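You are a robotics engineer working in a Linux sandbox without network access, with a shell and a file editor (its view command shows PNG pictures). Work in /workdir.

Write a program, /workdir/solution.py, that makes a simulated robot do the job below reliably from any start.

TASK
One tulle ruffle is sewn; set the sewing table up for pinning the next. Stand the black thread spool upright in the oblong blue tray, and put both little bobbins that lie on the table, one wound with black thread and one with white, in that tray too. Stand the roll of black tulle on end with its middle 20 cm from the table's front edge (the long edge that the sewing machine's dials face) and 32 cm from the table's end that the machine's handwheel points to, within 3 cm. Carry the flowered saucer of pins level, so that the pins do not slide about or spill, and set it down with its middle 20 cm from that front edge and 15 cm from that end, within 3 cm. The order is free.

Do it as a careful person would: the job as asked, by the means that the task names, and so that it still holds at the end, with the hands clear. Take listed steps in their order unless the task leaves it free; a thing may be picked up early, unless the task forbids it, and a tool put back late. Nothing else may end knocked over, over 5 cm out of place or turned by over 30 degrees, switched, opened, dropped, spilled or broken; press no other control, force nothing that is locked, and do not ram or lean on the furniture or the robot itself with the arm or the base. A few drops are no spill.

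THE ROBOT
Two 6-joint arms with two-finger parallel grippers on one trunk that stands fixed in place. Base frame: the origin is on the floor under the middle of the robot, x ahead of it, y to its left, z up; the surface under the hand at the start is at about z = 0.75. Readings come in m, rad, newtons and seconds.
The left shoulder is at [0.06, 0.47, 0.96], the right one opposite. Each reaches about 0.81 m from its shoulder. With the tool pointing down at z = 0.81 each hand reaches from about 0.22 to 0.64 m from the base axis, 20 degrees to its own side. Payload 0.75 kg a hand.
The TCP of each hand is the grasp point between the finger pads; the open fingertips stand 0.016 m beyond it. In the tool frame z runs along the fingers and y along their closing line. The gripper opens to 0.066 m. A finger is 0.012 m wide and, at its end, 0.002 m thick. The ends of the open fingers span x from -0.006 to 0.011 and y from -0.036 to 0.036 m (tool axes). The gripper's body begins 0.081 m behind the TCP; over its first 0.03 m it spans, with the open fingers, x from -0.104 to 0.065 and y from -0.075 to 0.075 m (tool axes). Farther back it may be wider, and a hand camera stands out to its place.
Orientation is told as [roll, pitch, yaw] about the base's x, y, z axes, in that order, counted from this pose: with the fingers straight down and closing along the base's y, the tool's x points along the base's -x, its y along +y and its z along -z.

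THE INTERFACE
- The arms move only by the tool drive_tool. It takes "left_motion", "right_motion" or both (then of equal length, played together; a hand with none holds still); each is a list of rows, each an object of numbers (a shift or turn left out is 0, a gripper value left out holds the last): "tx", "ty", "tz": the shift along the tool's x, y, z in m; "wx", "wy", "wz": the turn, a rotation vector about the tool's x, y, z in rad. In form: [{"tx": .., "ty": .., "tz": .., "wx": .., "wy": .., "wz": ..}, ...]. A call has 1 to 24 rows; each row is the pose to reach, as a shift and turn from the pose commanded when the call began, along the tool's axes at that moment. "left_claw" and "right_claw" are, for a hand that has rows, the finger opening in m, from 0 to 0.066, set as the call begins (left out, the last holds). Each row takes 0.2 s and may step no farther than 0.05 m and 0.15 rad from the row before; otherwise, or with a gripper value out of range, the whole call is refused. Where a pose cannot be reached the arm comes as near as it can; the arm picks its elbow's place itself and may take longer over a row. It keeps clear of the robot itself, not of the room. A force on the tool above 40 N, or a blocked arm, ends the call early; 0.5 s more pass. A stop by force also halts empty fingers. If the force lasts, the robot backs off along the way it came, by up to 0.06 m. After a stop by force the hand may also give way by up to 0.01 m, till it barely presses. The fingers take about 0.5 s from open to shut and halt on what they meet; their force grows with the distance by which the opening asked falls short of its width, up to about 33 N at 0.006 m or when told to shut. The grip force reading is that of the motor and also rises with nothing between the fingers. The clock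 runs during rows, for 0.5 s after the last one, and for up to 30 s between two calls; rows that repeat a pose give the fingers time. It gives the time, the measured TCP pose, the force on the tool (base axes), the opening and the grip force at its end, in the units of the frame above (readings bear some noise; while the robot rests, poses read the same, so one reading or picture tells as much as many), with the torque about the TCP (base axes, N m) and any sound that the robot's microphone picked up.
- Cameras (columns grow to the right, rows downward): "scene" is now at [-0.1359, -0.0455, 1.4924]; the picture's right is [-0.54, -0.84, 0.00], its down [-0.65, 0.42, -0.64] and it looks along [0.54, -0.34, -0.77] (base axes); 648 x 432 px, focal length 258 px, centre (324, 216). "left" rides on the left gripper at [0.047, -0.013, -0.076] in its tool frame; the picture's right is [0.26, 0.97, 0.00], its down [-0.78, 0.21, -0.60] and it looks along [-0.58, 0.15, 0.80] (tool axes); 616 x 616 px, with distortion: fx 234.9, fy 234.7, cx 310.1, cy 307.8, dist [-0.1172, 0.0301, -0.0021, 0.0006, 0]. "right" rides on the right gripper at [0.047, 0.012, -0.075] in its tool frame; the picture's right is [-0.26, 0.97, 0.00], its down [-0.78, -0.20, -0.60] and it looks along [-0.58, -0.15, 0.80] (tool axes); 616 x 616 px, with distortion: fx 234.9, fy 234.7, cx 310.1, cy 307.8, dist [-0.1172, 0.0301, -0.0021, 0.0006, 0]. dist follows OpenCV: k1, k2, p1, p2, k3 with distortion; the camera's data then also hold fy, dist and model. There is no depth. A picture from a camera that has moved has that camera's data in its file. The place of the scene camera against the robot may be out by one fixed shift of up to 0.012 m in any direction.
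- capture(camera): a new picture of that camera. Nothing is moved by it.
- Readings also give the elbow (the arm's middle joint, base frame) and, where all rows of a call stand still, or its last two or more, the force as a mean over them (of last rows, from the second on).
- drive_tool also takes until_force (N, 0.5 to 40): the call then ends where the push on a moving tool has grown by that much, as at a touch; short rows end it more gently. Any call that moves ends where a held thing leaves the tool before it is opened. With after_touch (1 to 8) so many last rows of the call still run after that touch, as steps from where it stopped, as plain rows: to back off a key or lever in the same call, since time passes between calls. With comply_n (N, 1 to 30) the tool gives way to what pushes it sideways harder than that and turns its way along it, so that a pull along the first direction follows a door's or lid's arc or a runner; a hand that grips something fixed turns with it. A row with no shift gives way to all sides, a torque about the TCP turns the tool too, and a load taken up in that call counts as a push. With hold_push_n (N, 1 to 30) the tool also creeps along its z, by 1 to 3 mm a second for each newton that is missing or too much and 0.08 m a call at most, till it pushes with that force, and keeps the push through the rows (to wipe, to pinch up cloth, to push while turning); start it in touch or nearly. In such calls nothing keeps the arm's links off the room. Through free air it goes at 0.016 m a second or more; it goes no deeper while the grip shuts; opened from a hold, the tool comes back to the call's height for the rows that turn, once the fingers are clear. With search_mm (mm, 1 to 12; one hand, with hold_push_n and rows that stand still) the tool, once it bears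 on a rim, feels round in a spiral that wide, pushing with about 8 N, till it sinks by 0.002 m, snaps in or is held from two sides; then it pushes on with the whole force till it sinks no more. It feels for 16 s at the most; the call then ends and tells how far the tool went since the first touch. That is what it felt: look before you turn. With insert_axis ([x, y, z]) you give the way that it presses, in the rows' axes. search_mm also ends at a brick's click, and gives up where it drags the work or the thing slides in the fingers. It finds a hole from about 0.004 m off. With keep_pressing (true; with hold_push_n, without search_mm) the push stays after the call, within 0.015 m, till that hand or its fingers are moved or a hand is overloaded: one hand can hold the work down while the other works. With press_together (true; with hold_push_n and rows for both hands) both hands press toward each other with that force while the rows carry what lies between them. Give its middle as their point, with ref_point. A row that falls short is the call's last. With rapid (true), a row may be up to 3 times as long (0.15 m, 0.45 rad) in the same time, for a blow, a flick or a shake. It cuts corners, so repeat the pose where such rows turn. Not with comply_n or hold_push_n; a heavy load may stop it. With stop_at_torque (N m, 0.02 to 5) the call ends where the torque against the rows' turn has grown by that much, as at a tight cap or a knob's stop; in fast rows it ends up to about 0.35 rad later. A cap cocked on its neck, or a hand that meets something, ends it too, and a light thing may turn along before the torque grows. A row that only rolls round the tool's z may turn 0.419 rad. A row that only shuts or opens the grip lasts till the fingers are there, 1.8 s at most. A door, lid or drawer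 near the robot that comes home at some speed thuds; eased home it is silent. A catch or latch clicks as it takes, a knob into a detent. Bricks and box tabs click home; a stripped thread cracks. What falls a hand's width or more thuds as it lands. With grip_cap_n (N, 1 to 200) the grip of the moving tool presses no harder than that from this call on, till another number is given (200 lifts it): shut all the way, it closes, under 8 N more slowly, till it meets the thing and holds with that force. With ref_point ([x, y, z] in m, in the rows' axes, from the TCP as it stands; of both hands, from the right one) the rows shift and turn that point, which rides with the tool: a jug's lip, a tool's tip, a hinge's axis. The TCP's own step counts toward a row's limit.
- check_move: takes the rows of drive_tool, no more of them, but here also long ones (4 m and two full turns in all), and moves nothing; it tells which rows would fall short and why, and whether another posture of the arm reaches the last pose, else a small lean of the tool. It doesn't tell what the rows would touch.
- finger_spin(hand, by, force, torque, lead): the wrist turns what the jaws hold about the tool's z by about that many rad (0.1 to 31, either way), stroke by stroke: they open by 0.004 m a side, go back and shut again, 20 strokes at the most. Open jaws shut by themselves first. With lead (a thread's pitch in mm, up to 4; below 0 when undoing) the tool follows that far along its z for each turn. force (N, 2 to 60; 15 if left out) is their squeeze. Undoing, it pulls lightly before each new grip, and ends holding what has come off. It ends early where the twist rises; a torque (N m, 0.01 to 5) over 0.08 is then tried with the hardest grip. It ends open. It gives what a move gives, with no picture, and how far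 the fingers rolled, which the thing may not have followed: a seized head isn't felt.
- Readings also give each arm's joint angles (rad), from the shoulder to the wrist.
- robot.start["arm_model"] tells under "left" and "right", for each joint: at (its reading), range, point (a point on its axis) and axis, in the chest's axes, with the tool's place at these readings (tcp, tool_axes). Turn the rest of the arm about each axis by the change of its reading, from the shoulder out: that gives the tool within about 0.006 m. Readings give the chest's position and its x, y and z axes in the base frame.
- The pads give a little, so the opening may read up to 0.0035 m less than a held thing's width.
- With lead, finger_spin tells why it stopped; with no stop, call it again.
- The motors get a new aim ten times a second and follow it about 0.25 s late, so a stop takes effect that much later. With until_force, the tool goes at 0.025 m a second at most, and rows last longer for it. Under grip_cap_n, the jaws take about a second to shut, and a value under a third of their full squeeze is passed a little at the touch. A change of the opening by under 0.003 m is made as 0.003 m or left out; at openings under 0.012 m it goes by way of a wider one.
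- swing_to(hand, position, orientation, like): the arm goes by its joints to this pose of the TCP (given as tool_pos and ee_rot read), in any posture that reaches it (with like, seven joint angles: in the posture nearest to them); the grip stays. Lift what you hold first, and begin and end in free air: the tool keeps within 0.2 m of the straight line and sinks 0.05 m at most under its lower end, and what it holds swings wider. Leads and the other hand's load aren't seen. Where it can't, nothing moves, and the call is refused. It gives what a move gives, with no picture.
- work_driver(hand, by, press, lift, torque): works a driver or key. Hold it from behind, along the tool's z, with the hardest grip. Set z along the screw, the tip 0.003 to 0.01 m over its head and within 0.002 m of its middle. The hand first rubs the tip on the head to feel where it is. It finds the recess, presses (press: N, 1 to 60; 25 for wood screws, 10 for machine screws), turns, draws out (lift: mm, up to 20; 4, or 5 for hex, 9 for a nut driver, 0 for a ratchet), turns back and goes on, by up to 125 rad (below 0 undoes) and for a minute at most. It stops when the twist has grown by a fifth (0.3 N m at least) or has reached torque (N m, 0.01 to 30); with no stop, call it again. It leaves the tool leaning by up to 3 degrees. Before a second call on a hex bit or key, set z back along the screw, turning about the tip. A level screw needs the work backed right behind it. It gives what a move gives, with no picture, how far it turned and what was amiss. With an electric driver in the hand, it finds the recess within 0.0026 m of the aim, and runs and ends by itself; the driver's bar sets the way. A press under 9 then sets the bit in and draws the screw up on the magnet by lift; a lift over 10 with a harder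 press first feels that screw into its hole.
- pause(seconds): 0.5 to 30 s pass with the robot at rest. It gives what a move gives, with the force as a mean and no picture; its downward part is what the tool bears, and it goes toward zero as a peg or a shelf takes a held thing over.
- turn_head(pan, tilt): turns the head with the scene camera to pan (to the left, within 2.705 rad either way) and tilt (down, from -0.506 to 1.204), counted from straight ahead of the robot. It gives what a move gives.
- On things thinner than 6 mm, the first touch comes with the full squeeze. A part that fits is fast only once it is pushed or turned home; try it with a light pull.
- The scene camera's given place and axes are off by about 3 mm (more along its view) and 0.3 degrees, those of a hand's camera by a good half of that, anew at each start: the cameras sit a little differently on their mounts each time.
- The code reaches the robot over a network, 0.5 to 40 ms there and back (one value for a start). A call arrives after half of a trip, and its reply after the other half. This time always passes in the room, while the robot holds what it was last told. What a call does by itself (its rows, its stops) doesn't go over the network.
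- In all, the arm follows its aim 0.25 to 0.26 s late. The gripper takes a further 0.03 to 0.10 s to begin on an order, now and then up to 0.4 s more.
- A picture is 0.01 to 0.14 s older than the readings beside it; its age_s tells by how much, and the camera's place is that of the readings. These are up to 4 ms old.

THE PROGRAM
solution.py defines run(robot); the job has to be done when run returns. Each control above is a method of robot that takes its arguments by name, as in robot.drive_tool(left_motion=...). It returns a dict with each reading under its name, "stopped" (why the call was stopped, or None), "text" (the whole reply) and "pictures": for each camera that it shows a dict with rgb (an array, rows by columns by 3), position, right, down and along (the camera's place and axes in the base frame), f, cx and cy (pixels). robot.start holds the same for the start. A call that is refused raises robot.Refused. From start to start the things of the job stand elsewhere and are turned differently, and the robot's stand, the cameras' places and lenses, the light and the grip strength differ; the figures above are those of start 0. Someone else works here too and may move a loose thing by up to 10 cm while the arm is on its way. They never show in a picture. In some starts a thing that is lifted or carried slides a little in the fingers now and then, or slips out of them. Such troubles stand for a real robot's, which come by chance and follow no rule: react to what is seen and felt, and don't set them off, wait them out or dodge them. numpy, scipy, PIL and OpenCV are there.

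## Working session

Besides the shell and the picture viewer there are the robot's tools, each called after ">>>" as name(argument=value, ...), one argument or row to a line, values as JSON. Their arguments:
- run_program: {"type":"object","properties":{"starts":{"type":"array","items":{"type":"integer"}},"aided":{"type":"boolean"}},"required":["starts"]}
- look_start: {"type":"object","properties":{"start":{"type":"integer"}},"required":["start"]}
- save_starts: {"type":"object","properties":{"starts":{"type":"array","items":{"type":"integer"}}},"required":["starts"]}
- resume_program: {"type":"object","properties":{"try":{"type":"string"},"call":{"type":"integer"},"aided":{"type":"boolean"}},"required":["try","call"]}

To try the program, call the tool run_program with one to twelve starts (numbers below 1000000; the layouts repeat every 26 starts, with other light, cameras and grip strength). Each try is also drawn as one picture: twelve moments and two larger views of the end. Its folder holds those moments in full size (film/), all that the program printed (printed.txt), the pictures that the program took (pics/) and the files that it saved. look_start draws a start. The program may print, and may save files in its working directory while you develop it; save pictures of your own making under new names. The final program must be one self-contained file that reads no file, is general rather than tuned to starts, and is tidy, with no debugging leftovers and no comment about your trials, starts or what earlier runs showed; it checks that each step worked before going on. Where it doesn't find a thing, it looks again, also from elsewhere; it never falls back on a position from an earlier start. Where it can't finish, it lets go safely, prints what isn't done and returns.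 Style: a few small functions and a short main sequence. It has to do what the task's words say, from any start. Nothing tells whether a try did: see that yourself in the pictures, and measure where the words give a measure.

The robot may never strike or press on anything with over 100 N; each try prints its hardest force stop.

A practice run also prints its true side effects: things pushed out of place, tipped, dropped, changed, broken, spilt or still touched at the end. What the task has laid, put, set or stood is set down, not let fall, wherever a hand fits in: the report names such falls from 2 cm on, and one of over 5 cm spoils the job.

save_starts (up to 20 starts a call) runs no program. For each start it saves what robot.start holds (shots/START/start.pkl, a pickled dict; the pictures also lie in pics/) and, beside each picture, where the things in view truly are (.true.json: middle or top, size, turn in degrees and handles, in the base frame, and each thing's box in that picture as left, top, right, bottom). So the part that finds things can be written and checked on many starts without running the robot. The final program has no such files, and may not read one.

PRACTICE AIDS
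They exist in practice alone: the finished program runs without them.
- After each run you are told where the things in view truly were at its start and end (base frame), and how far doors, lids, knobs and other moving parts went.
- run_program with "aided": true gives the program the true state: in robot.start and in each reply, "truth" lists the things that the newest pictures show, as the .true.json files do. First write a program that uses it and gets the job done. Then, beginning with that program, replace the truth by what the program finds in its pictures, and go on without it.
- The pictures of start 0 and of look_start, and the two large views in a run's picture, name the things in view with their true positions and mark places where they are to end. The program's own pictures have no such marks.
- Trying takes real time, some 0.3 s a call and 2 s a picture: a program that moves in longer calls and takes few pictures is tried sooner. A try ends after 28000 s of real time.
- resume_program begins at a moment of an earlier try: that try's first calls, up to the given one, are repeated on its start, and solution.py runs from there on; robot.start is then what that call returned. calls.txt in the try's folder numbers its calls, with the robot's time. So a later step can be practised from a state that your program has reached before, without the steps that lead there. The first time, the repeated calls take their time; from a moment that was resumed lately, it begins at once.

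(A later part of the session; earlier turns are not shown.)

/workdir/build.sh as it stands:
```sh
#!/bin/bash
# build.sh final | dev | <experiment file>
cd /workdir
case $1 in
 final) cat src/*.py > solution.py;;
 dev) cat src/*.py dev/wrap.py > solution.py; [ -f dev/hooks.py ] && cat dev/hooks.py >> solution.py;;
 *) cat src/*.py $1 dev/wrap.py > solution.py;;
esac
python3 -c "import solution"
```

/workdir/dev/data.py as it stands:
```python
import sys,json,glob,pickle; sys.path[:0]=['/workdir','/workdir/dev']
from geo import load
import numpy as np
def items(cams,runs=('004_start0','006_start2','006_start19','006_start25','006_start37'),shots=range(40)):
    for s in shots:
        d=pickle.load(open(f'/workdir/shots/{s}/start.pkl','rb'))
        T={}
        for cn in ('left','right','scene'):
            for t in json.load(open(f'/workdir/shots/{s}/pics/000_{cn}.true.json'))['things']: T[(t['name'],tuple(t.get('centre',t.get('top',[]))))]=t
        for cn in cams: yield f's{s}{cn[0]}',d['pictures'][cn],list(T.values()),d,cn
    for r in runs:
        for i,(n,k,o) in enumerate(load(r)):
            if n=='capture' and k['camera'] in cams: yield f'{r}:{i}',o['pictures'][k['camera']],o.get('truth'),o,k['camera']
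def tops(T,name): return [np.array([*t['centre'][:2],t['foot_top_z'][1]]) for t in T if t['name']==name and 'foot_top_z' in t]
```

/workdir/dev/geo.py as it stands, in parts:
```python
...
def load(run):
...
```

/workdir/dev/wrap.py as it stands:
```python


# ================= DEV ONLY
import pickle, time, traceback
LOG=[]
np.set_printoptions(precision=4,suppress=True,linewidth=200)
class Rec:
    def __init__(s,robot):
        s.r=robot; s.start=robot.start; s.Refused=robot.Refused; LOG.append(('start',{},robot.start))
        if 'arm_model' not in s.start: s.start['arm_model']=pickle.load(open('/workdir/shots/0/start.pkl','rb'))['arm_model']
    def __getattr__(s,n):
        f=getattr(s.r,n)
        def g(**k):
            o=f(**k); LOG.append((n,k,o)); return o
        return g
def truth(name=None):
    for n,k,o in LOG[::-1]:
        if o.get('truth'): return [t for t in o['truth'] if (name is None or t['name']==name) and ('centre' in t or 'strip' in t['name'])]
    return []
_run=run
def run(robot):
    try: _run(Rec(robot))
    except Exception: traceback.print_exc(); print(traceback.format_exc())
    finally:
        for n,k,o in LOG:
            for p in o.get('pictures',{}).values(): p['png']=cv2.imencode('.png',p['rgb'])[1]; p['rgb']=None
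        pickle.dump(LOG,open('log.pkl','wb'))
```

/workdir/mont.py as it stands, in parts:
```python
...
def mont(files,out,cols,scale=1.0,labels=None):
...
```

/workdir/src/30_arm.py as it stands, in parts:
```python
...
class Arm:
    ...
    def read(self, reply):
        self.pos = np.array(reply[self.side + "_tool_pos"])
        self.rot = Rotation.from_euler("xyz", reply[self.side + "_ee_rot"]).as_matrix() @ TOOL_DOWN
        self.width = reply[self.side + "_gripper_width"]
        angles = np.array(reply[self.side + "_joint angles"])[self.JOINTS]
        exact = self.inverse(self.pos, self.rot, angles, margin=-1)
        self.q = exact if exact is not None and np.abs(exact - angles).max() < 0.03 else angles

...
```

>>> run_program(
  starts=[40,41,42,43,44,45,46,47,49,51],
  aided=true,
)

```text
start 40: the program ran to its end; ended at 37 s after 22 calls; force stops 0; side effects: none; picture: runs/011_start40/film.png
truly, at the start (base frame, m): thread spool middle [0.302, 0.221, 0.777], turned -179.0 degrees; bobbin tray top [0.273, 0.05, 0.752], turned 19.0 degrees; wound bobbin middle [0.394, -0.052, 0.756], turned 63.0 degrees; wound bobbin middle [0.441, -0.007, 0.756], turned -107.0 degrees; tulle roll middle [0.534, -0.247, 0.83], turned -93.0 degrees; sewing table front strip top [0.31, 0.348, 0.75], turned -90.0 degrees; flowered saucer middle [0.706, -0.329, 0.764], turned 53.0 degrees; bobbin tray middle [0.273, 0.05, 0.758], turned 19.0 degrees; thread spool middle [0.36, 0.298, 0.777], turned -90.0 degrees; gathered tulle ruffle middle [0.593, 0.02, 0.78], its own corners [[0.547, -0.068, 0.751], [0.554, 0.108, 0.786], [0.554, 0.118, 0.812], [0.546, -0.04, 0.816]], 44% lying open
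truly, at the end (base frame, m): thread spool middle [0.302, 0.221, 0.777], turned -179.0 degrees; bobbin tray top [0.273, 0.05, 0.752], turned 19.0 degrees; wound bobbin middle [0.394, -0.052, 0.756], turned 63.0 degrees; wound bobbin middle [0.441, -0.007, 0.756], turned -107.0 degrees; tulle roll middle [0.534, -0.247, 0.83], turned -93.0 degrees; sewing table front strip top [0.31, 0.348, 0.75], turned -90.0 degrees; flowered saucer middle [0.706, -0.329, 0.764], turned 53.0 degrees; thread spool middle [0.36, 0.298, 0.777], turned -90.0 degrees
truly, parts that move: stitch length dial turns from 0 (shut) to 180 (open) degrees: 60 at the start, 60 to 60 on the way, 60 at the end; stitch pattern dial turns from 0 (shut) to 180 (open) degrees: 0 at the start, 0 to 0 on the way, 0 at the end; power switch turns from -14 (shut) to 14 (open) degrees: 14 at the start, 14 to 14 on the way, 14 at the end; starch spray trigger turns from 0 (shut) to 22 (open) degrees: -0 at the start, -0 to -0 on the way, -0 at the end; bobbin winder slides from 0 (shut) to 8 (open) mm: 0 at the start, 0 to 0 on the way, 0 at the end; winder shaft turns from 0 (shut) to 360 (open) degrees: -0 at the start, -0 to -0 on the way, -0 at the end; handwheel turns from 0 (shut) to 360 (open) degrees: -0 at the start, -0 to -0 on the way, -0 at the end

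start 41: the program ran to its end; ended at 36 s after 22 calls; force stops 0; side effects: none; picture: runs/011_start41/film.png
truly, at the start (base frame, m): thread spool middle [0.287, 0.18, 0.777], turned 163.0 degrees; bobbin tray top [0.27, 0.076, 0.752], turned -105.0 degrees; wound bobbin middle [0.385, -0.128, 0.756], turned -153.0 degrees; wound bobbin middle [0.308, -0.147, 0.756], turned -101.0 degrees; tulle roll middle [0.531, -0.277, 0.83], turned 138.0 degrees; sewing table front strip top [0.31, 0.348, 0.75], turned -90.0 degrees; flowered saucer middle [0.731, -0.345, 0.764], turned 13.0 degrees; bobbin tray middle [0.27, 0.076, 0.758], turned -105.0 degrees; thread spool middle [0.36, 0.298, 0.777], turned -90.0 degrees; gathered tulle ruffle middle [0.593, 0.02, 0.78], its own corners [[0.547, -0.068, 0.751], [0.554, 0.108, 0.786], [0.554, 0.118, 0.812], [0.546, -0.04, 0.816]], 44% lying open; stitch length dial middle [0.823, -0.081, 0.971], turned to 60.0 degrees (shut 0.0, open 180.0); starch spray trigger middle [0.902, -0.361, 0.94], turned to -0.0 degrees (shut 0.0, open 22.0)
truly, at the end (base frame, m): thread spool middle [0.287, 0.18, 0.777], turned 163.0 degrees; bobbin tray top [0.27, 0.076, 0.752], turned -105.0 degrees; tulle roll middle [0.531, -0.277, 0.83], turned 138.0 degrees; sewing table front strip top [0.31, 0.348, 0.75], turned -90.0 degrees; flowered saucer middle [0.731, -0.345, 0.764], turned 13.0 degrees; thread spool middle [0.36, 0.298, 0.777], turned -90.0 degrees
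truly, parts that move: stitch length dial turns from 0 (shut) to 180 (open) degrees: 60 at the start, 60 to 60 on the way, 60 at the end; starch spray trigger turns from 0 (shut) to 22 (open) degrees: -0 at the start, -0 to -0 on the way, -0 at the end; stitch pattern dial turns from 0 (shut) to 180 (open) degrees: 0 at the start, 0 to 0 on the way, 0 at the end; power switch turns from -14 (shut) to 14 (open) degrees: 14 at the start, 14 to 14 on the way, 14 at the end; bobbin winder slides from 0 (shut) to 8 (open) mm: 0 at the start, 0 to 0 on the way, 0 at the end; winder shaft turns from 0 (shut) to 360 (open) degrees: -0 at the start, -0 to -0 on the way, -0 at the end; handwheel turns from 0 (shut) to 360 (open) degrees: -0 at the start, -0 to -0 on the way, -0 at the end; speed slider slides from 22 (shut) to 44 (open) mm: 22 at the start, 22 to 22 on the way, 22 at the end

start 42: the program ran to its end; ended at 37 s after 22 calls; force stops 0; side effects: none; picture: runs/011_start42/film.png
truly, at the start (base frame, m): thread spool middle [0.339, 0.185, 0.777], turned 56.0 degrees; bobbin tray top [0.339, 0.084, 0.752], turned -93.0 degrees; wound bobbin middle [0.226, 0.08, 0.756], turned 5.0 degrees; wound bobbin middle [0.304, -0.006, 0.756], turned 176.0 degrees; tulle roll middle [0.53, -0.294, 0.83], turned 30.0 degrees; sewing table front strip top [0.26, 0.348, 0.75], turned -90.0 degrees; flowered saucer middle [0.731, -0.228, 0.764], turned -90.0 degrees; bobbin tray middle [0.339, 0.084, 0.758], turned -93.0 degrees; thread spool middle [0.31, 0.298, 0.777], turned -90.0 degrees; gathered tulle ruffle middle [0.543, 0.02, 0.78], its own corners [[0.497, -0.068, 0.751], [0.504, 0.108, 0.786], [0.504, 0.118, 0.812], [0.496, -0.04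, 0.816]], 44% lying open; stitch length dial middle [0.773, -0.081, 0.971], turned to 60.0 degrees (shut 0.0, open 180.0); stitch pattern dial middle [0.772, -0.084, 0.873], turned to 0.0 degrees (shut 0.0, open 180.0)
truly, at the end (base frame, m): thread spool middle [0.339, 0.185, 0.777], turned 56.0 degrees; bobbin tray top [0.339, 0.084, 0.752], turned -93.0 degrees; wound bobbin middle [0.226, 0.08, 0.756], turned 5.0 degrees; wound bobbin middle [0.304, -0.006, 0.756], turned 176.0 degrees; tulle roll middle [0.53, -0.294, 0.83], turned 30.0 degrees; sewing table front strip top [0.26, 0.348, 0.75], turned -90.0 degrees; flowered saucer middle [0.731, -0.228, 0.764], turned -90.0 degrees; thread spool middle [0.31, 0.298, 0.777], turned -90.0 degrees; sewing machine plug middle [0.45, -0.465, 0.668], turned 0.0 degrees
truly, parts that move: stitch length dial turns from 0 (shut) to 180 (open) degrees: 60 at the start, 60 to 60 on the way, 60 at the end; stitch pattern dial turns from 0 (shut) to 180 (open) degrees: 0 at the start, 0 to 0 on the way, 0 at the end; power switch turns from -14 (shut) to 14 (open) degrees: 14 at the start, 14 to 14 on the way, 14 at the end; handwheel turns from 0 (shut) to 360 (open) degrees: -0 at the start, -0 to -0 on the way, -0 at the end; starch spray trigger turns from 0 (shut) to 22 (open) degrees: -0 at the start, -0 to -0 on the way, -0 at the end; bobbin winder slides from 0 (shut) to 8 (open) mm: 0 at the start, 0 to 0 on the way, 0 at the end; winder shaft turns from 0 (shut) to 360 (open) degrees: -0 at the start, -0 to -0 on the way, -0 at the end

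start 43: the program ran to its end; ended at 37 s after 22 calls; force stops 0; side effects: none; picture: runs/011_start43/film.png
truly, at the start (base frame, m): thread spool middle [0.258, 0.291, 0.777], turned 118.0 degrees; bobbin tray top [0.282, 0.16, 0.752], turned 46.0 degrees; wound bobbin middle [0.31, -0.022, 0.756], turned 25.0 degrees; wound bobbin middle [0.369, -0.08, 0.756], turned -136.0 degrees; tulle roll middle [0.528, -0.244, 0.83], turned -106.0 degrees; sewing table front strip top [0.26, 0.398, 0.75], turned -90.0 degrees; flowered saucer middle [0.679, -0.225, 0.764], turned -88.0 degrees; bobbin tray middle [0.282, 0.16, 0.758], turned 46.0 degrees; gathered tulle ruffle middle [0.543, 0.07, 0.78], its own corners [[0.497, -0.018, 0.751], [0.504, 0.158, 0.786], [0.504, 0.168, 0.812], [0.496, 0.01, 0.816]], 44% lying open; thread spool middle [0.31, 0.348, 0.777], turned -90.0 degrees; stitch length dial middle [0.773, -0.031, 0.971], turned to 60.0 degrees (shut 0.0, open 180.0); stitch pattern dial middle [0.772, -0.034, 0.873], turned to 0.0 degrees (shut 0.0, open 180.0)
truly, at the end (base frame, m): thread spool middle [0.258, 0.291, 0.777], turned 118.0 degrees; bobbin tray top [0.282, 0.16, 0.752], turned 46.0 degrees; wound bobbin middle [0.31, -0.022, 0.756], turned 25.0 degrees; wound bobbin middle [0.369, -0.08, 0.756], turned -136.0 degrees; tulle roll middle [0.528, -0.244, 0.83], turned -106.0 degrees; sewing table front strip top [0.26, 0.398, 0.75], turned -90.0 degrees; flowered saucer middle [0.679, -0.225, 0.764], turned -88.0 degrees; thread spool middle [0.31, 0.348, 0.777], turned -90.0 degrees; sewing machine plug middle [0.45, -0.415, 0.668], turned 0.0 degrees
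truly, parts that move: stitch length dial turns from 0 (shut) to 180 (open) degrees: 60 at the start, 60 to 60 on the way, 60 at the end; stitch pattern dial turns from 0 (shut) to 180 (open) degrees: 0 at the start, 0 to 0 on the way, 0 at the end; starch spray trigger turns from 0 (shut) to 22 (open) degrees: -0 at the start, -0 to -0 on the way, -0 at the end; power switch turns from -14 (shut) to 14 (open) degrees: 14 at the start, 14 to 14 on the way, 14 at the end; bobbin winder slides from 0 (shut) to 8 (open) mm: 0 at the start, 0 to 0 on the way, 0 at the end; handwheel turns from 0 (shut) to 360 (open) degrees: -0 at the start, -0 to -0 on the way, -0 at the end; winder shaft turns from 0 (shut) to 360 (open) degrees: -0 at the start, -0 to -0 on the way, -0 at the end

start 44: the program ran to its end; ended at 37 s after 22 calls; force stops 0; side effects: none; picture: runs/011_start44/film.png
truly, at the start (base frame, m): thread spool middle [0.236, 0.154, 0.777], turned 52.0 degrees; bobbin tray top [0.317, 0.129, 0.752], turned 172.0 degrees; wound bobbin middle [0.237, 0.092, 0.756], turned -37.0 degrees; wound bobbin middle [0.231, -0.02, 0.756], turned 120.0 degrees; tulle roll middle [0.476, -0.264, 0.83], turned 146.0 degrees; sewing table front strip top [0.26, 0.348, 0.75], turned -90.0 degrees; flowered saucer middle [0.667, -0.306, 0.764], turned -132.0 degrees; bobbin tray middle [0.317, 0.129, 0.758], turned 172.0 degrees; thread spool middle [0.31, 0.298, 0.777], turned -90.0 degrees; gathered tulle ruffle middle [0.543, 0.021, 0.78], its own corners [[0.497, -0.067, 0.751], [0.504, 0.108, 0.786], [0.504, 0.118, 0.812], [0.496, -0.04, 0.816]], 44% lying open
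truly, at the end (base frame, m): thread spool middle [0.236, 0.154, 0.777], turned 52.0 degrees; bobbin tray top [0.317, 0.129, 0.752], turned 172.0 degrees; wound bobbin middle [0.237, 0.092, 0.756], turned -37.0 degrees; wound bobbin middle [0.231, -0.02, 0.756], turned 120.0 degrees; tulle roll middle [0.476, -0.264, 0.83], turned 146.0 degrees; sewing table front strip top [0.26, 0.348, 0.75], turned -90.0 degrees; flowered saucer middle [0.667, -0.306, 0.764], turned -132.0 degrees; thread spool middle [0.31, 0.298, 0.777], turned -90.0 degrees; sewing machine plug middle [0.45, -0.465, 0.668], turned 0.0 degrees
truly, parts that move: stitch length dial turns from 0 (shut) to 180 (open) degrees: 60 at the start, 60 to 60 on the way, 60 at the end; stitch pattern dial turns from 0 (shut) to 180 (open) degrees: 0 at the start, 0 to 0 on the way, 0 at the end; power switch turns from -14 (shut) to 14 (open) degrees: 14 at the start, 14 to 14 on the way, 14 at the end; bobbin winder slides from 0 (shut) to 8 (open) mm: 0 at the start, 0 to 0 on the way, 0 at the end; winder shaft turns from 0 (shut) to 360 (open) degrees: -0 at the start, -0 to -0 on the way, -0 at the end; handwheel turns from 0 (shut) to 360 (open) degrees: -0 at the start, -0 to -0 on the way, -0 at the end

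start 45: the program ran to its end; ended at 38 s after 22 calls; force stops 0; side effects: none; picture: runs/011_start45/film.png
truly, at the start (base frame, m): thread spool middle [0.269, 0.107, 0.777], turned -7.0 degrees; bobbin tray top [0.328, 0.026, 0.752], turned -110.0 degrees; wound bobbin middle [0.38, -0.081, 0.756], turned 70.0 degrees; wound bobbin middle [0.258, -0.178, 0.756], turned -138.0 degrees; tulle roll middle [0.57, -0.304, 0.83], turned -115.0 degrees; sewing table front strip top [0.26, 0.298, 0.75], turned -90.0 degrees; flowered saucer middle [0.732, -0.278, 0.764], turned -90.0 degrees; bobbin tray middle [0.328, 0.026, 0.758], turned -110.0 degrees; gathered tulle ruffle middle [0.543, -0.029, 0.78], its own corners [[0.497, -0.117, 0.751], [0.504, 0.058, 0.786], [0.504, 0.068, 0.812], [0.496, -0.09, 0.816]], 44% lying open; thread spool middle [0.31, 0.248, 0.777], turned -90.0 degrees; speed slider middle [0.78, 0.005, 0.959], slid to 0.022 (shut 0.022, open 0.044); reverse lever middle [0.776, 0.061, 0.976], slid to -0.0 (shut 0.0, open 0.012); stitch length dial middle [0.773, -0.131, 0.971], turned to 60.0 degrees (shut 0.0, open 180.0); stitch pattern dial middle [0.772, -0.134, 0.873], turned to 0.0 degrees (shut 0.0, open 180.0)
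truly, at the end (base frame, m): thread spool middle [0.269, 0.107, 0.777], turned -7.0 degrees; bobbin tray top [0.328, 0.026, 0.752], turned -110.0 degrees; wound bobbin middle [0.38, -0.081, 0.756], turned 70.0 degrees; wound bobbin middle [0.258, -0.178, 0.756], turned -138.0 degrees; tulle roll middle [0.57, -0.304, 0.83], turned -115.0 degrees; sewing table front strip top [0.26, 0.298, 0.75], turned -90.0 degrees; flowered saucer middle [0.732, -0.278, 0.764], turned -90.0 degrees; sewing machine plug middle [0.45, -0.515, 0.668], turned 0.0 degrees; thread spool middle [0.31, 0.248, 0.777], turned -90.0 degrees
truly, parts that move: speed slider slides from 22 (shut) to 44 (open) mm: 22 at the start, 22 to 22 on the way, 22 at the end; reverse lever slides from 0 (shut) to 12 (open) mm: -0 at the start, -0 to -0 on the way, -0 at the end; stitch length dial turns from 0 (shut) to 180 (open) degrees: 60 at the start, 60 to 60 on the way, 60 at the end; stitch pattern dial turns from 0 (shut) to 180 (open) degrees: 0 at the start, 0 to 0 on the way, 0 at the end; power switch turns from -14 (shut) to 14 (open) degrees: 14 at the start, 14 to 14 on the way, 14 at the end; thread tension wheel turns from -50 (shut) to 50 (open) degrees: -0 at the start, -0 to -0 on the way, -0 at the end; bobbin winder slides from 0 (shut) to 8 (open) mm: 0 at the start, 0 to 0 on the way, 0 at the end; winder shaft turns from 0 (shut) to 360 (open) degrees: -0 at the start, -0 to -0 on the way, -0 at the end

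start 46: the program ran to its end; ended at 38 s after 22 calls; force stops 0; side effects: none; picture: runs/011_start46/film.png
truly, at the start (base frame, m): thread spool middle [0.361, 0.282, 0.777], turned -163.0 degrees; bobbin tray top [0.268, 0.146, 0.752], turned 55.0 degrees; wound bobbin middle [0.327, -0.021, 0.756], turned -56.0 degrees; wound bobbin middle [0.37, -0.021, 0.756], turned 113.0 degrees; tulle roll middle [0.539, -0.223, 0.83], turned -105.0 degrees; sewing table front strip top [0.31, 0.398, 0.75], turned -90.0 degrees; flowered saucer middle [0.718, -0.276, 0.764], turned 53.0 degrees; bobbin tray middle [0.268, 0.146, 0.758], turned 55.0 degrees; gathered tulle ruffle middle [0.593, 0.07, 0.78], its own corners [[0.547, -0.018, 0.751], [0.554, 0.158, 0.786], [0.554, 0.168, 0.812], [0.546, 0.01, 0.816]], 44% lying open; thread spool middle [0.36, 0.348, 0.777], turned -90.0 degrees
truly, at the end (base frame, m): thread spool middle [0.361, 0.282, 0.777], turned -163.0 degrees; bobbin tray top [0.268, 0.146, 0.752], turned 55.0 degrees; wound bobbin middle [0.327, -0.021, 0.756], turned -56.0 degrees; wound bobbin middle [0.37, -0.021, 0.756], turned 113.0 degrees; tulle roll middle [0.539, -0.223, 0.83], turned -105.0 degrees; sewing table front strip top [0.31, 0.398, 0.75], turned -90.0 degrees; flowered saucer middle [0.718, -0.276, 0.764], turned 53.0 degrees; thread spool middle [0.36, 0.348, 0.777], turned -90.0 degrees; sewing machine plug middle [0.5, -0.415, 0.668], turned 0.0 degrees
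truly, parts that move: stitch pattern dial turns from 0 (shut) to 180 (open) degrees: 0 at the start, 0 to 0 on the way, 0 at the end; power switch turns from -14 (shut) to 14 (open) degrees: 14 at the start, 14 to 14 on the way, 14 at the end; starch spray trigger turns from 0 (shut) to 22 (open) degrees: -0 at the start, -0 to -0 on the way, -0 at the end; stitch length dial turns from 0 (shut) to 180 (open) degrees: 60 at the start, 60 to 60 on the way, 60 at the end; bobbin winder slides from 0 (shut) to 8 (open) mm: 0 at the start, 0 to 0 on the way, 0 at the end; winder shaft turns from 0 (shut) to 360 (open) degrees: -0 at the start, -0 to -0 on the way, -0 at the end; handwheel turns from 0 (shut) to 360 (open) degrees: -0 at the start, -0 to -0 on the way, -0 at the end

start 47: the program ran to its end; ended at 37 s after 22 calls; force stops 0; side effects: none; picture: runs/011_start47/film.png
truly, at the start (base frame, m): thread spool middle [0.275, 0.16, 0.777], turned -129.0 degrees; bobbin tray top [0.278, 0.058, 0.752], turned -95.0 degrees; wound bobbin middle [0.291, -0.013, 0.756], turned 177.0 degrees; wound bobbin middle [0.27, -0.079, 0.756], turned -2.0 degrees; tulle roll middle [0.561, -0.295, 0.83], turned -43.0 degrees; sewing table front strip top [0.26, 0.348, 0.75], turned -90.0 degrees; flowered saucer middle [0.731, -0.228, 0.764], turned -90.0 degrees; bobbin tray middle [0.278, 0.058, 0.758], turned -95.0 degrees; gathered tulle ruffle middle [0.543, 0.02, 0.78], its own corners [[0.497, -0.068, 0.751], [0.504, 0.108, 0.786], [0.504, 0.118, 0.812], [0.496, -0.04, 0.816]], 44% lying open; thread spool middle [0.31, 0.298, 0.777], turned -90.0 degrees; speed slider middle [0.78, 0.055, 0.959], slid to 0.022 (shut 0.022,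 open 0.044); reverse lever middle [0.776, 0.111, 0.976], slid to -0.0 (shut 0.0, open 0.012); stitch length dial middle [0.773, -0.081, 0.971], turned to 60.0 degrees (shut 0.0, open 180.0); stitch pattern dial middle [0.772, -0.084, 0.873], turned to 0.0 degrees (shut 0.0, open 180.0)
truly, at the end (base frame, m): thread spool middle [0.275, 0.16, 0.777], turned -129.0 degrees; bobbin tray top [0.278, 0.058, 0.752], turned -95.0 degrees; wound bobbin middle [0.291, -0.013, 0.756], turned 177.0 degrees; wound bobbin middle [0.27, -0.079, 0.756], turned -2.0 degrees; tulle roll middle [0.561, -0.295, 0.83], turned -43.0 degrees; sewing table front strip top [0.26, 0.348, 0.75], turned -90.0 degrees; flowered saucer middle [0.731, -0.228, 0.764], turned -90.0 degrees; thread spool middle [0.31, 0.298, 0.777], turned -90.0 degrees; sewing machine plug middle [0.45, -0.465, 0.668], turned 0.0 degrees
truly, parts that move: speed slider slides from 22 (shut) to 44 (open) mm: 22 at the start, 22 to 22 on the way, 22 at the end; reverse lever slides from 0 (shut) to 12 (open) mm: -0 at the start, -0 to -0 on the way, -0 at the end; stitch length dial turns from 0 (shut) to 180 (open) degrees: 60 at the start, 60 to 60 on the way, 60 at the end; stitch pattern dial turns from 0 (shut) to 180 (open) degrees: 0 at the start, 0 to 0 on the way, 0 at the end; starch spray trigger turns from 0 (shut) to 22 (open) degrees: -0 at the start, -0 to -0 on the way, -0 at the end; power switch turns from -14 (shut) to 14 (open) degrees: 14 at the start, 14 to 14 on the way, 14 at the end; handwheel turns from 0 (shut) to 360 (open) degrees: -0 at the start, -0 to -0 on the way, -0 at the end; starch spray trigger turns from 0 (shut) to 22 (open) degrees: -0 at the start, -0 to -0 on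 the way, -0 at the end

start 49: the program ran to its end; ended at 37 s after 22 calls; force stops 0; side effects: none; picture: runs/011_start49/film.png
truly, at the start (base frame, m): thread spool middle [0.433, 0.193, 0.777], turned 15.0 degrees; bobbin tray top [0.36, 0.036, 0.752], turned 90.0 degrees; wound bobbin middle [0.353, -0.195, 0.756], turned 108.0 degrees; wound bobbin middle [0.375, -0.038, 0.756], turned -171.0 degrees; tulle roll middle [0.526, -0.355, 0.83], turned 116.0 degrees; sewing table front strip top [0.31, 0.298, 0.75], turned -90.0 degrees; flowered saucer middle [0.727, -0.341, 0.764], turned -168.0 degrees; bobbin tray middle [0.36, 0.036, 0.758], turned 90.0 degrees; thread spool middle [0.36, 0.248, 0.777], turned -90.0 degrees; gathered tulle ruffle middle [0.593, -0.029, 0.78], its own corners [[0.547, -0.117, 0.751], [0.554, 0.058, 0.786], [0.554, 0.068, 0.812], [0.546, -0.09, 0.816]], 44% lying open
truly, at the end (base frame, m): thread spool middle [0.433, 0.193, 0.777], turned 15.0 degrees; bobbin tray top [0.36, 0.036, 0.752], turned 90.0 degrees; wound bobbin middle [0.353, -0.195, 0.756], turned 108.0 degrees; wound bobbin middle [0.375, -0.038, 0.756], turned -171.0 degrees; tulle roll middle [0.526, -0.355, 0.83], turned 116.0 degrees; sewing table front strip top [0.31, 0.298, 0.75], turned -90.0 degrees; flowered saucer middle [0.727, -0.341, 0.764], turned -168.0 degrees; thread spool middle [0.36, 0.248, 0.777], turned -90.0 degrees
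truly, parts that move: stitch pattern dial turns from 0 (shut) to 180 (open) degrees: 0 at the start, 0 to 0 on the way, 0 at the end; power switch turns from -14 (shut) to 14 (open) degrees: 14 at the start, 14 to 14 on the way, 14 at the end; handwheel turns from 0 (shut) to 360 (open) degrees: -0 at the start, -0 to -0 on the way, -0 at the end; stitch length dial turns from 0 (shut) to 180 (open) degrees: 60 at the start, 60 to 60 on the way, 60 at the end; starch spray trigger turns from 0 (shut) to 22 (open) degrees: -0 at the start, -0 to -0 on the way, -0 at the end; bobbin winder slides from 0 (shut) to 8 (open) mm: 0 at the start, 0 to 0 on the way, 0 at the end; winder shaft turns from 0 (shut) to 360 (open) degrees: -0 at the start, -0 to -0 on the way, -0 at the end

start 51: the program ran to its end; ended at 37 s after 22 calls; force stops 0; side effects: none; picture: runs/011_start51/film.png
truly, at the start (base frame, m): thread spool middle [0.226, 0.082, 0.777], turned -45.0 degrees; bobbin tray top [0.34, 0.04, 0.752], turned -22.0 degrees; wound bobbin middle [0.23, -0.153, 0.756], turned -154.0 degrees; tulle roll middle [0.49, -0.326, 0.83], turned 131.0 degrees; sewing table front strip top [0.26, 0.298, 0.75], turned -90.0 degrees; flowered saucer middle [0.671, -0.364, 0.764], turned 126.0 degrees; bobbin tray middle [0.34, 0.04, 0.758], turned -22.0 degrees; gathered tulle ruffle middle [0.543, -0.029, 0.78], its own corners [[0.497, -0.117, 0.751], [0.504, 0.058, 0.786], [0.504, 0.068, 0.812], [0.496, -0.09, 0.816]], 44% lying open; thread spool middle [0.31, 0.248, 0.777], turned -90.0 degrees; speed slider middle [0.78, 0.005, 0.959], slid to 0.022 (shut 0.022, open 0.044); reverse lever middle [0.776, 0.061, 0.976], slid to -0.0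 (shut 0.0, open 0.012); stitch length dial middle [0.773, -0.131, 0.971], turned to 60.0 degrees (shut 0.0, open 180.0); stitch pattern dial middle [0.772, -0.134, 0.873], turned to 0.0 degrees (shut 0.0, open 180.0)
truly, at the end (base frame, m): thread spool middle [0.226, 0.082, 0.777], turned -45.0 degrees; bobbin tray top [0.34, 0.04, 0.752], turned -22.0 degrees; wound bobbin middle [0.23, -0.153, 0.756], turned -154.0 degrees; wound bobbin middle [0.203, -0.005, 0.756], turned -19.0 degrees; tulle roll middle [0.49, -0.326, 0.83], turned 131.0 degrees; sewing table front strip top [0.26, 0.298, 0.75], turned -90.0 degrees; flowered saucer middle [0.671, -0.364, 0.764], turned 126.0 degrees; thread spool middle [0.31, 0.248, 0.777], turned -90.0 degrees
truly, parts that move: speed slider slides from 22 (shut) to 44 (open) mm: 22 at the start, 22 to 22 on the way, 22 at the end; reverse lever slides from 0 (shut) to 12 (open) mm: -0 at the start, -0 to -0 on the way, -0 at the end; stitch length dial turns from 0 (shut) to 180 (open) degrees: 60 at the start, 60 to 60 on the way, 60 at the end; stitch pattern dial turns from 0 (shut) to 180 (open) degrees: 0 at the start, 0 to 0 on the way, 0 at the end; power switch turns from -14 (shut) to 14 (open) degrees: 14 at the start, 14 to 14 on the way, 14 at the end; bobbin winder slides from 0 (shut) to 8 (open) mm: 0 at the start, 0 to 0 on the way, 0 at the end; starch spray trigger turns from 0 (shut) to 22 (open) degrees: -0 at the start, -0 to -0 on the way, -0 at the end; winder shaft turns from 0 (shut) to 360 (open) degrees: -0 at the start, -0 to -0 on the way, -0 at the end
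```

```bash
cd /workdir
cat > dev/sv.py <<'E'
from data import *
import cv2; from mont import mont
RUNS=['011_start%d'%s for s in (40,41,42,43,44,45,46,47,49,51)]
def caps(r): return [(o['pictures'][k['camera']],o['truth']) for n,k,o in load(r) if n=='capture']
def tr(T,name): return [t for t in T if t['name']==name and ('centre' in t or 'strip' in name)]
def bgr(p): return p['rgb'][...,::-1].copy()
if __name__=='__main__':
    C=[caps(r) for r in RUNS]
    mont([bgr(c[0][0])[60:380,120:560] for c in C[:9]],'v/a.png',3)
    mont([bgr(c[2][0]) for c in C[:6]],'v/b.png',3,0.65)
E
rm -f v/a.png v/b.png; python3 dev/sv.py
```

```text
(no output)
```

View /workdir/v/a.png

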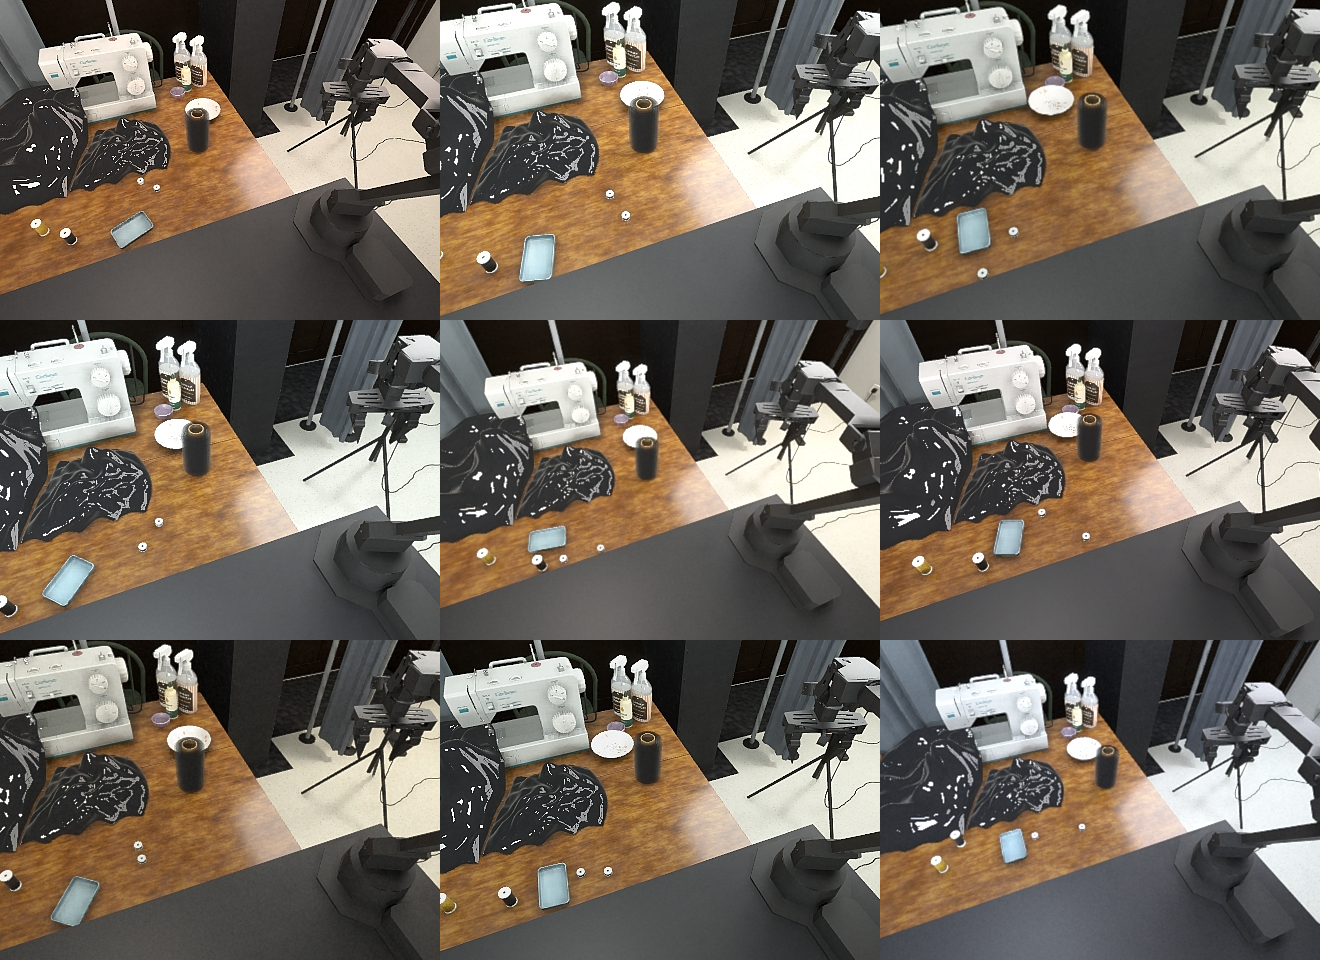

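View /workdir/v/b.png

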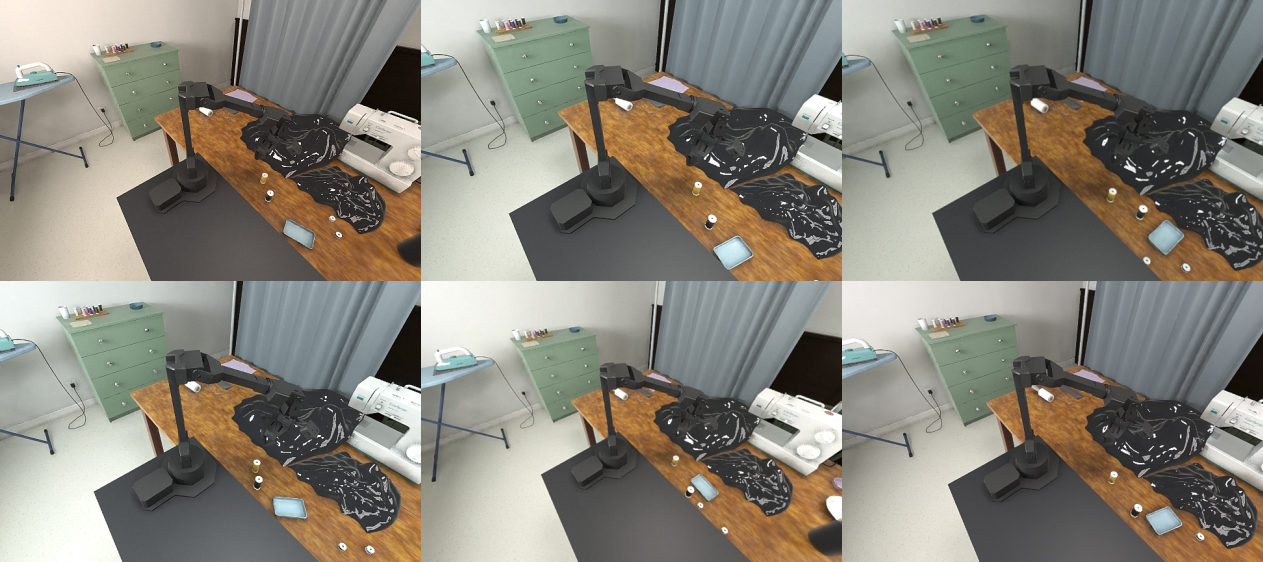

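```bash
cd /workdir; cat > src/10_view.py <<'E'

# ---------------------------------------------------------------- pictures

class View:
    """A new picture of one camera, addressed by points of the room."""

    def __init__(self, picture):
        self.rgb = picture["rgb"].astype(np.float32)
        self.pos = np.array(picture["position"], float)
        self.rot = Rotation.from_matrix(np.c_[picture["right"], picture["down"], picture["along"]]).as_matrix()
        self.focal = np.array([picture["f"], picture.get("fy", picture["f"])])
        self.centre = np.array([picture["cx"], picture["cy"]])
        self.dist = np.array(picture.get("dist", np.zeros(5)), float)

    def pixels(self, points):
        local = (points - self.pos) @ self.rot
        x, y = (np.clip(local[..., i] / np.maximum(local[..., 2], 1e-6), -3, 3) for i in (0, 1))
        k1, k2, p1, p2, k3 = self.dist
        r2 = x * x + y * y
        gain = 1 + r2 * (k1 + r2 * (k2 + r2 * k3))
        bent = np.stack([x * gain + 2 * p1 * x * y + p2 * (r2 + 2 * x * x),
                         y * gain + p1 * (r2 + 2 * y * y) + 2 * p2 * x * y], -1)
        return bent * self.focal + self.centre

    def colours(self, points):
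        """Colours at a two-dimensional array of points; NaN outside the picture."""
        return cv2.remap(self.rgb, self.pixels(points).astype(np.float32), None, cv2.INTER_LINEAR,
                         borderValue=(np.nan,) * 3)

    def onto(self, points, z):
        """Slide points along their lines of sight to height z."""
        rays = points - self.pos
        return self.pos + rays * (z - self.pos[2]) / rays[..., 2:]


def capture(robot, camera):
    return View(robot.capture(camera=camera)["pictures"][camera])


def plane(low, high, z, step):
    x, y = np.meshgrid(np.arange(low[0], high[0], step), np.arange(low[1], high[1], step), indexing="ij")
    return np.stack([x, y, np.full_like(x, z)], -1)


def warmth(rgb):
    """Above 0 for wood, card and yellow thread, near 0 for white, grey and black, below 0 for blue."""
    return (rgb[..., 0] - rgb[..., 2]) / (rgb.sum(-1) + 30)

E
cat > dev/lib.py <<'E'
import sys,glob; sys.path[:0]=['/workdir','/workdir/dev']
for _f in sorted(glob.glob('/workdir/src/*.py')): exec(compile(open(_f).read(),_f,'exec'))
from sv import *
np.set_printoptions(precision=3,suppress=True,linewidth=190)
def show(a): return np.clip(np.nan_to_num(a),0,255).astype(np.uint8)[...,::-1].copy()
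E
cat > dev/t3.py <<'E'
from lib import *
A=[]
for r in RUNS[:2]+RUNS[4:5]+RUNS[8:9]:
    c=caps(r); s=tr(c[0][1],'sewing table front strip')[0]['top']; fx,ey=s[0]-.14,s[1]-.818
    a=show(View(c[2][0]).colours(plane((fx-.08,0.55),(fx+.08,1.2),.75,.001))); a[80,::10]=(0,255,0)
    b=show(View(c[0][0]).colours(plane((0.25,ey-.08),(0.9,ey+.08),.75,.001))).transpose(1,0,2).copy(); b[80,::10]=(0,255,0)
    A+=[a,b]
mont(A,'v/a.png',2)
E
rm v/a.png; python3 dev/t3.py
```

```text
(no output)
```

View /workdir/v/a.png

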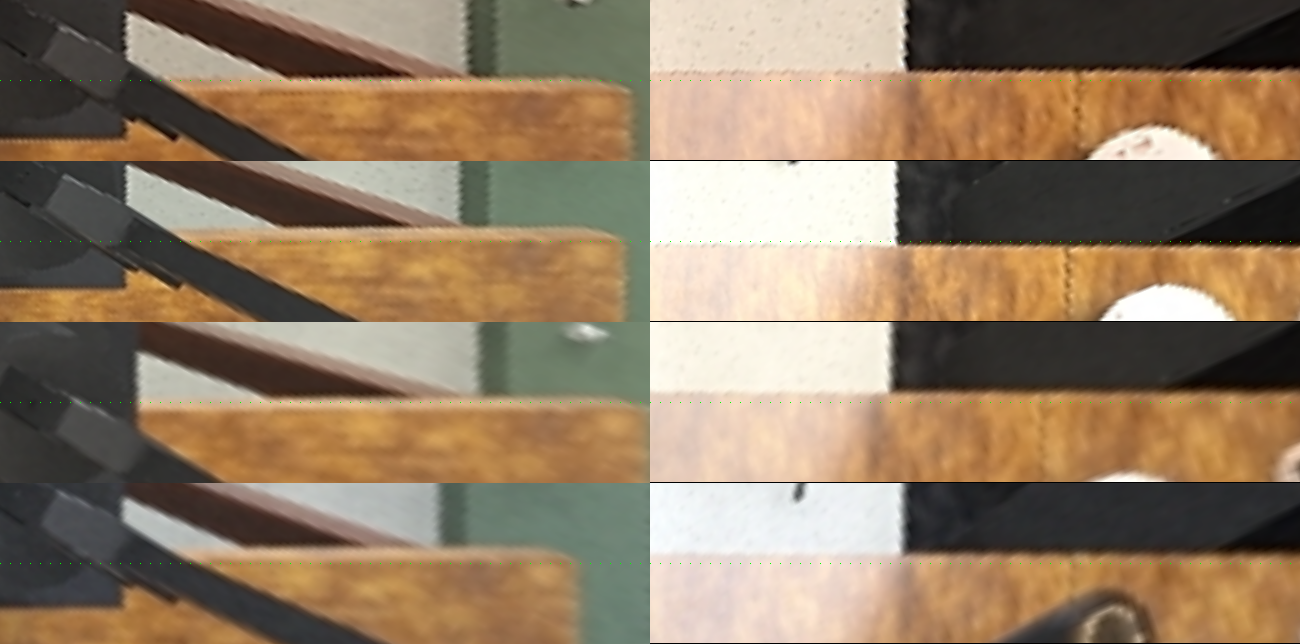

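```bash
cd /workdir; cat > dev/t4.py <<'E'
from lib import *
A=[]
for r in (RUNS[2],RUNS[8]):
    c=caps(r); A+=[bgr(c[i][0]) for i in (1,3,4,5,6,7)]
mont(A,'v/a.png',4,0.55)
E
rm v/a.png; python3 dev/t4.py
```

```text
(no output)
```

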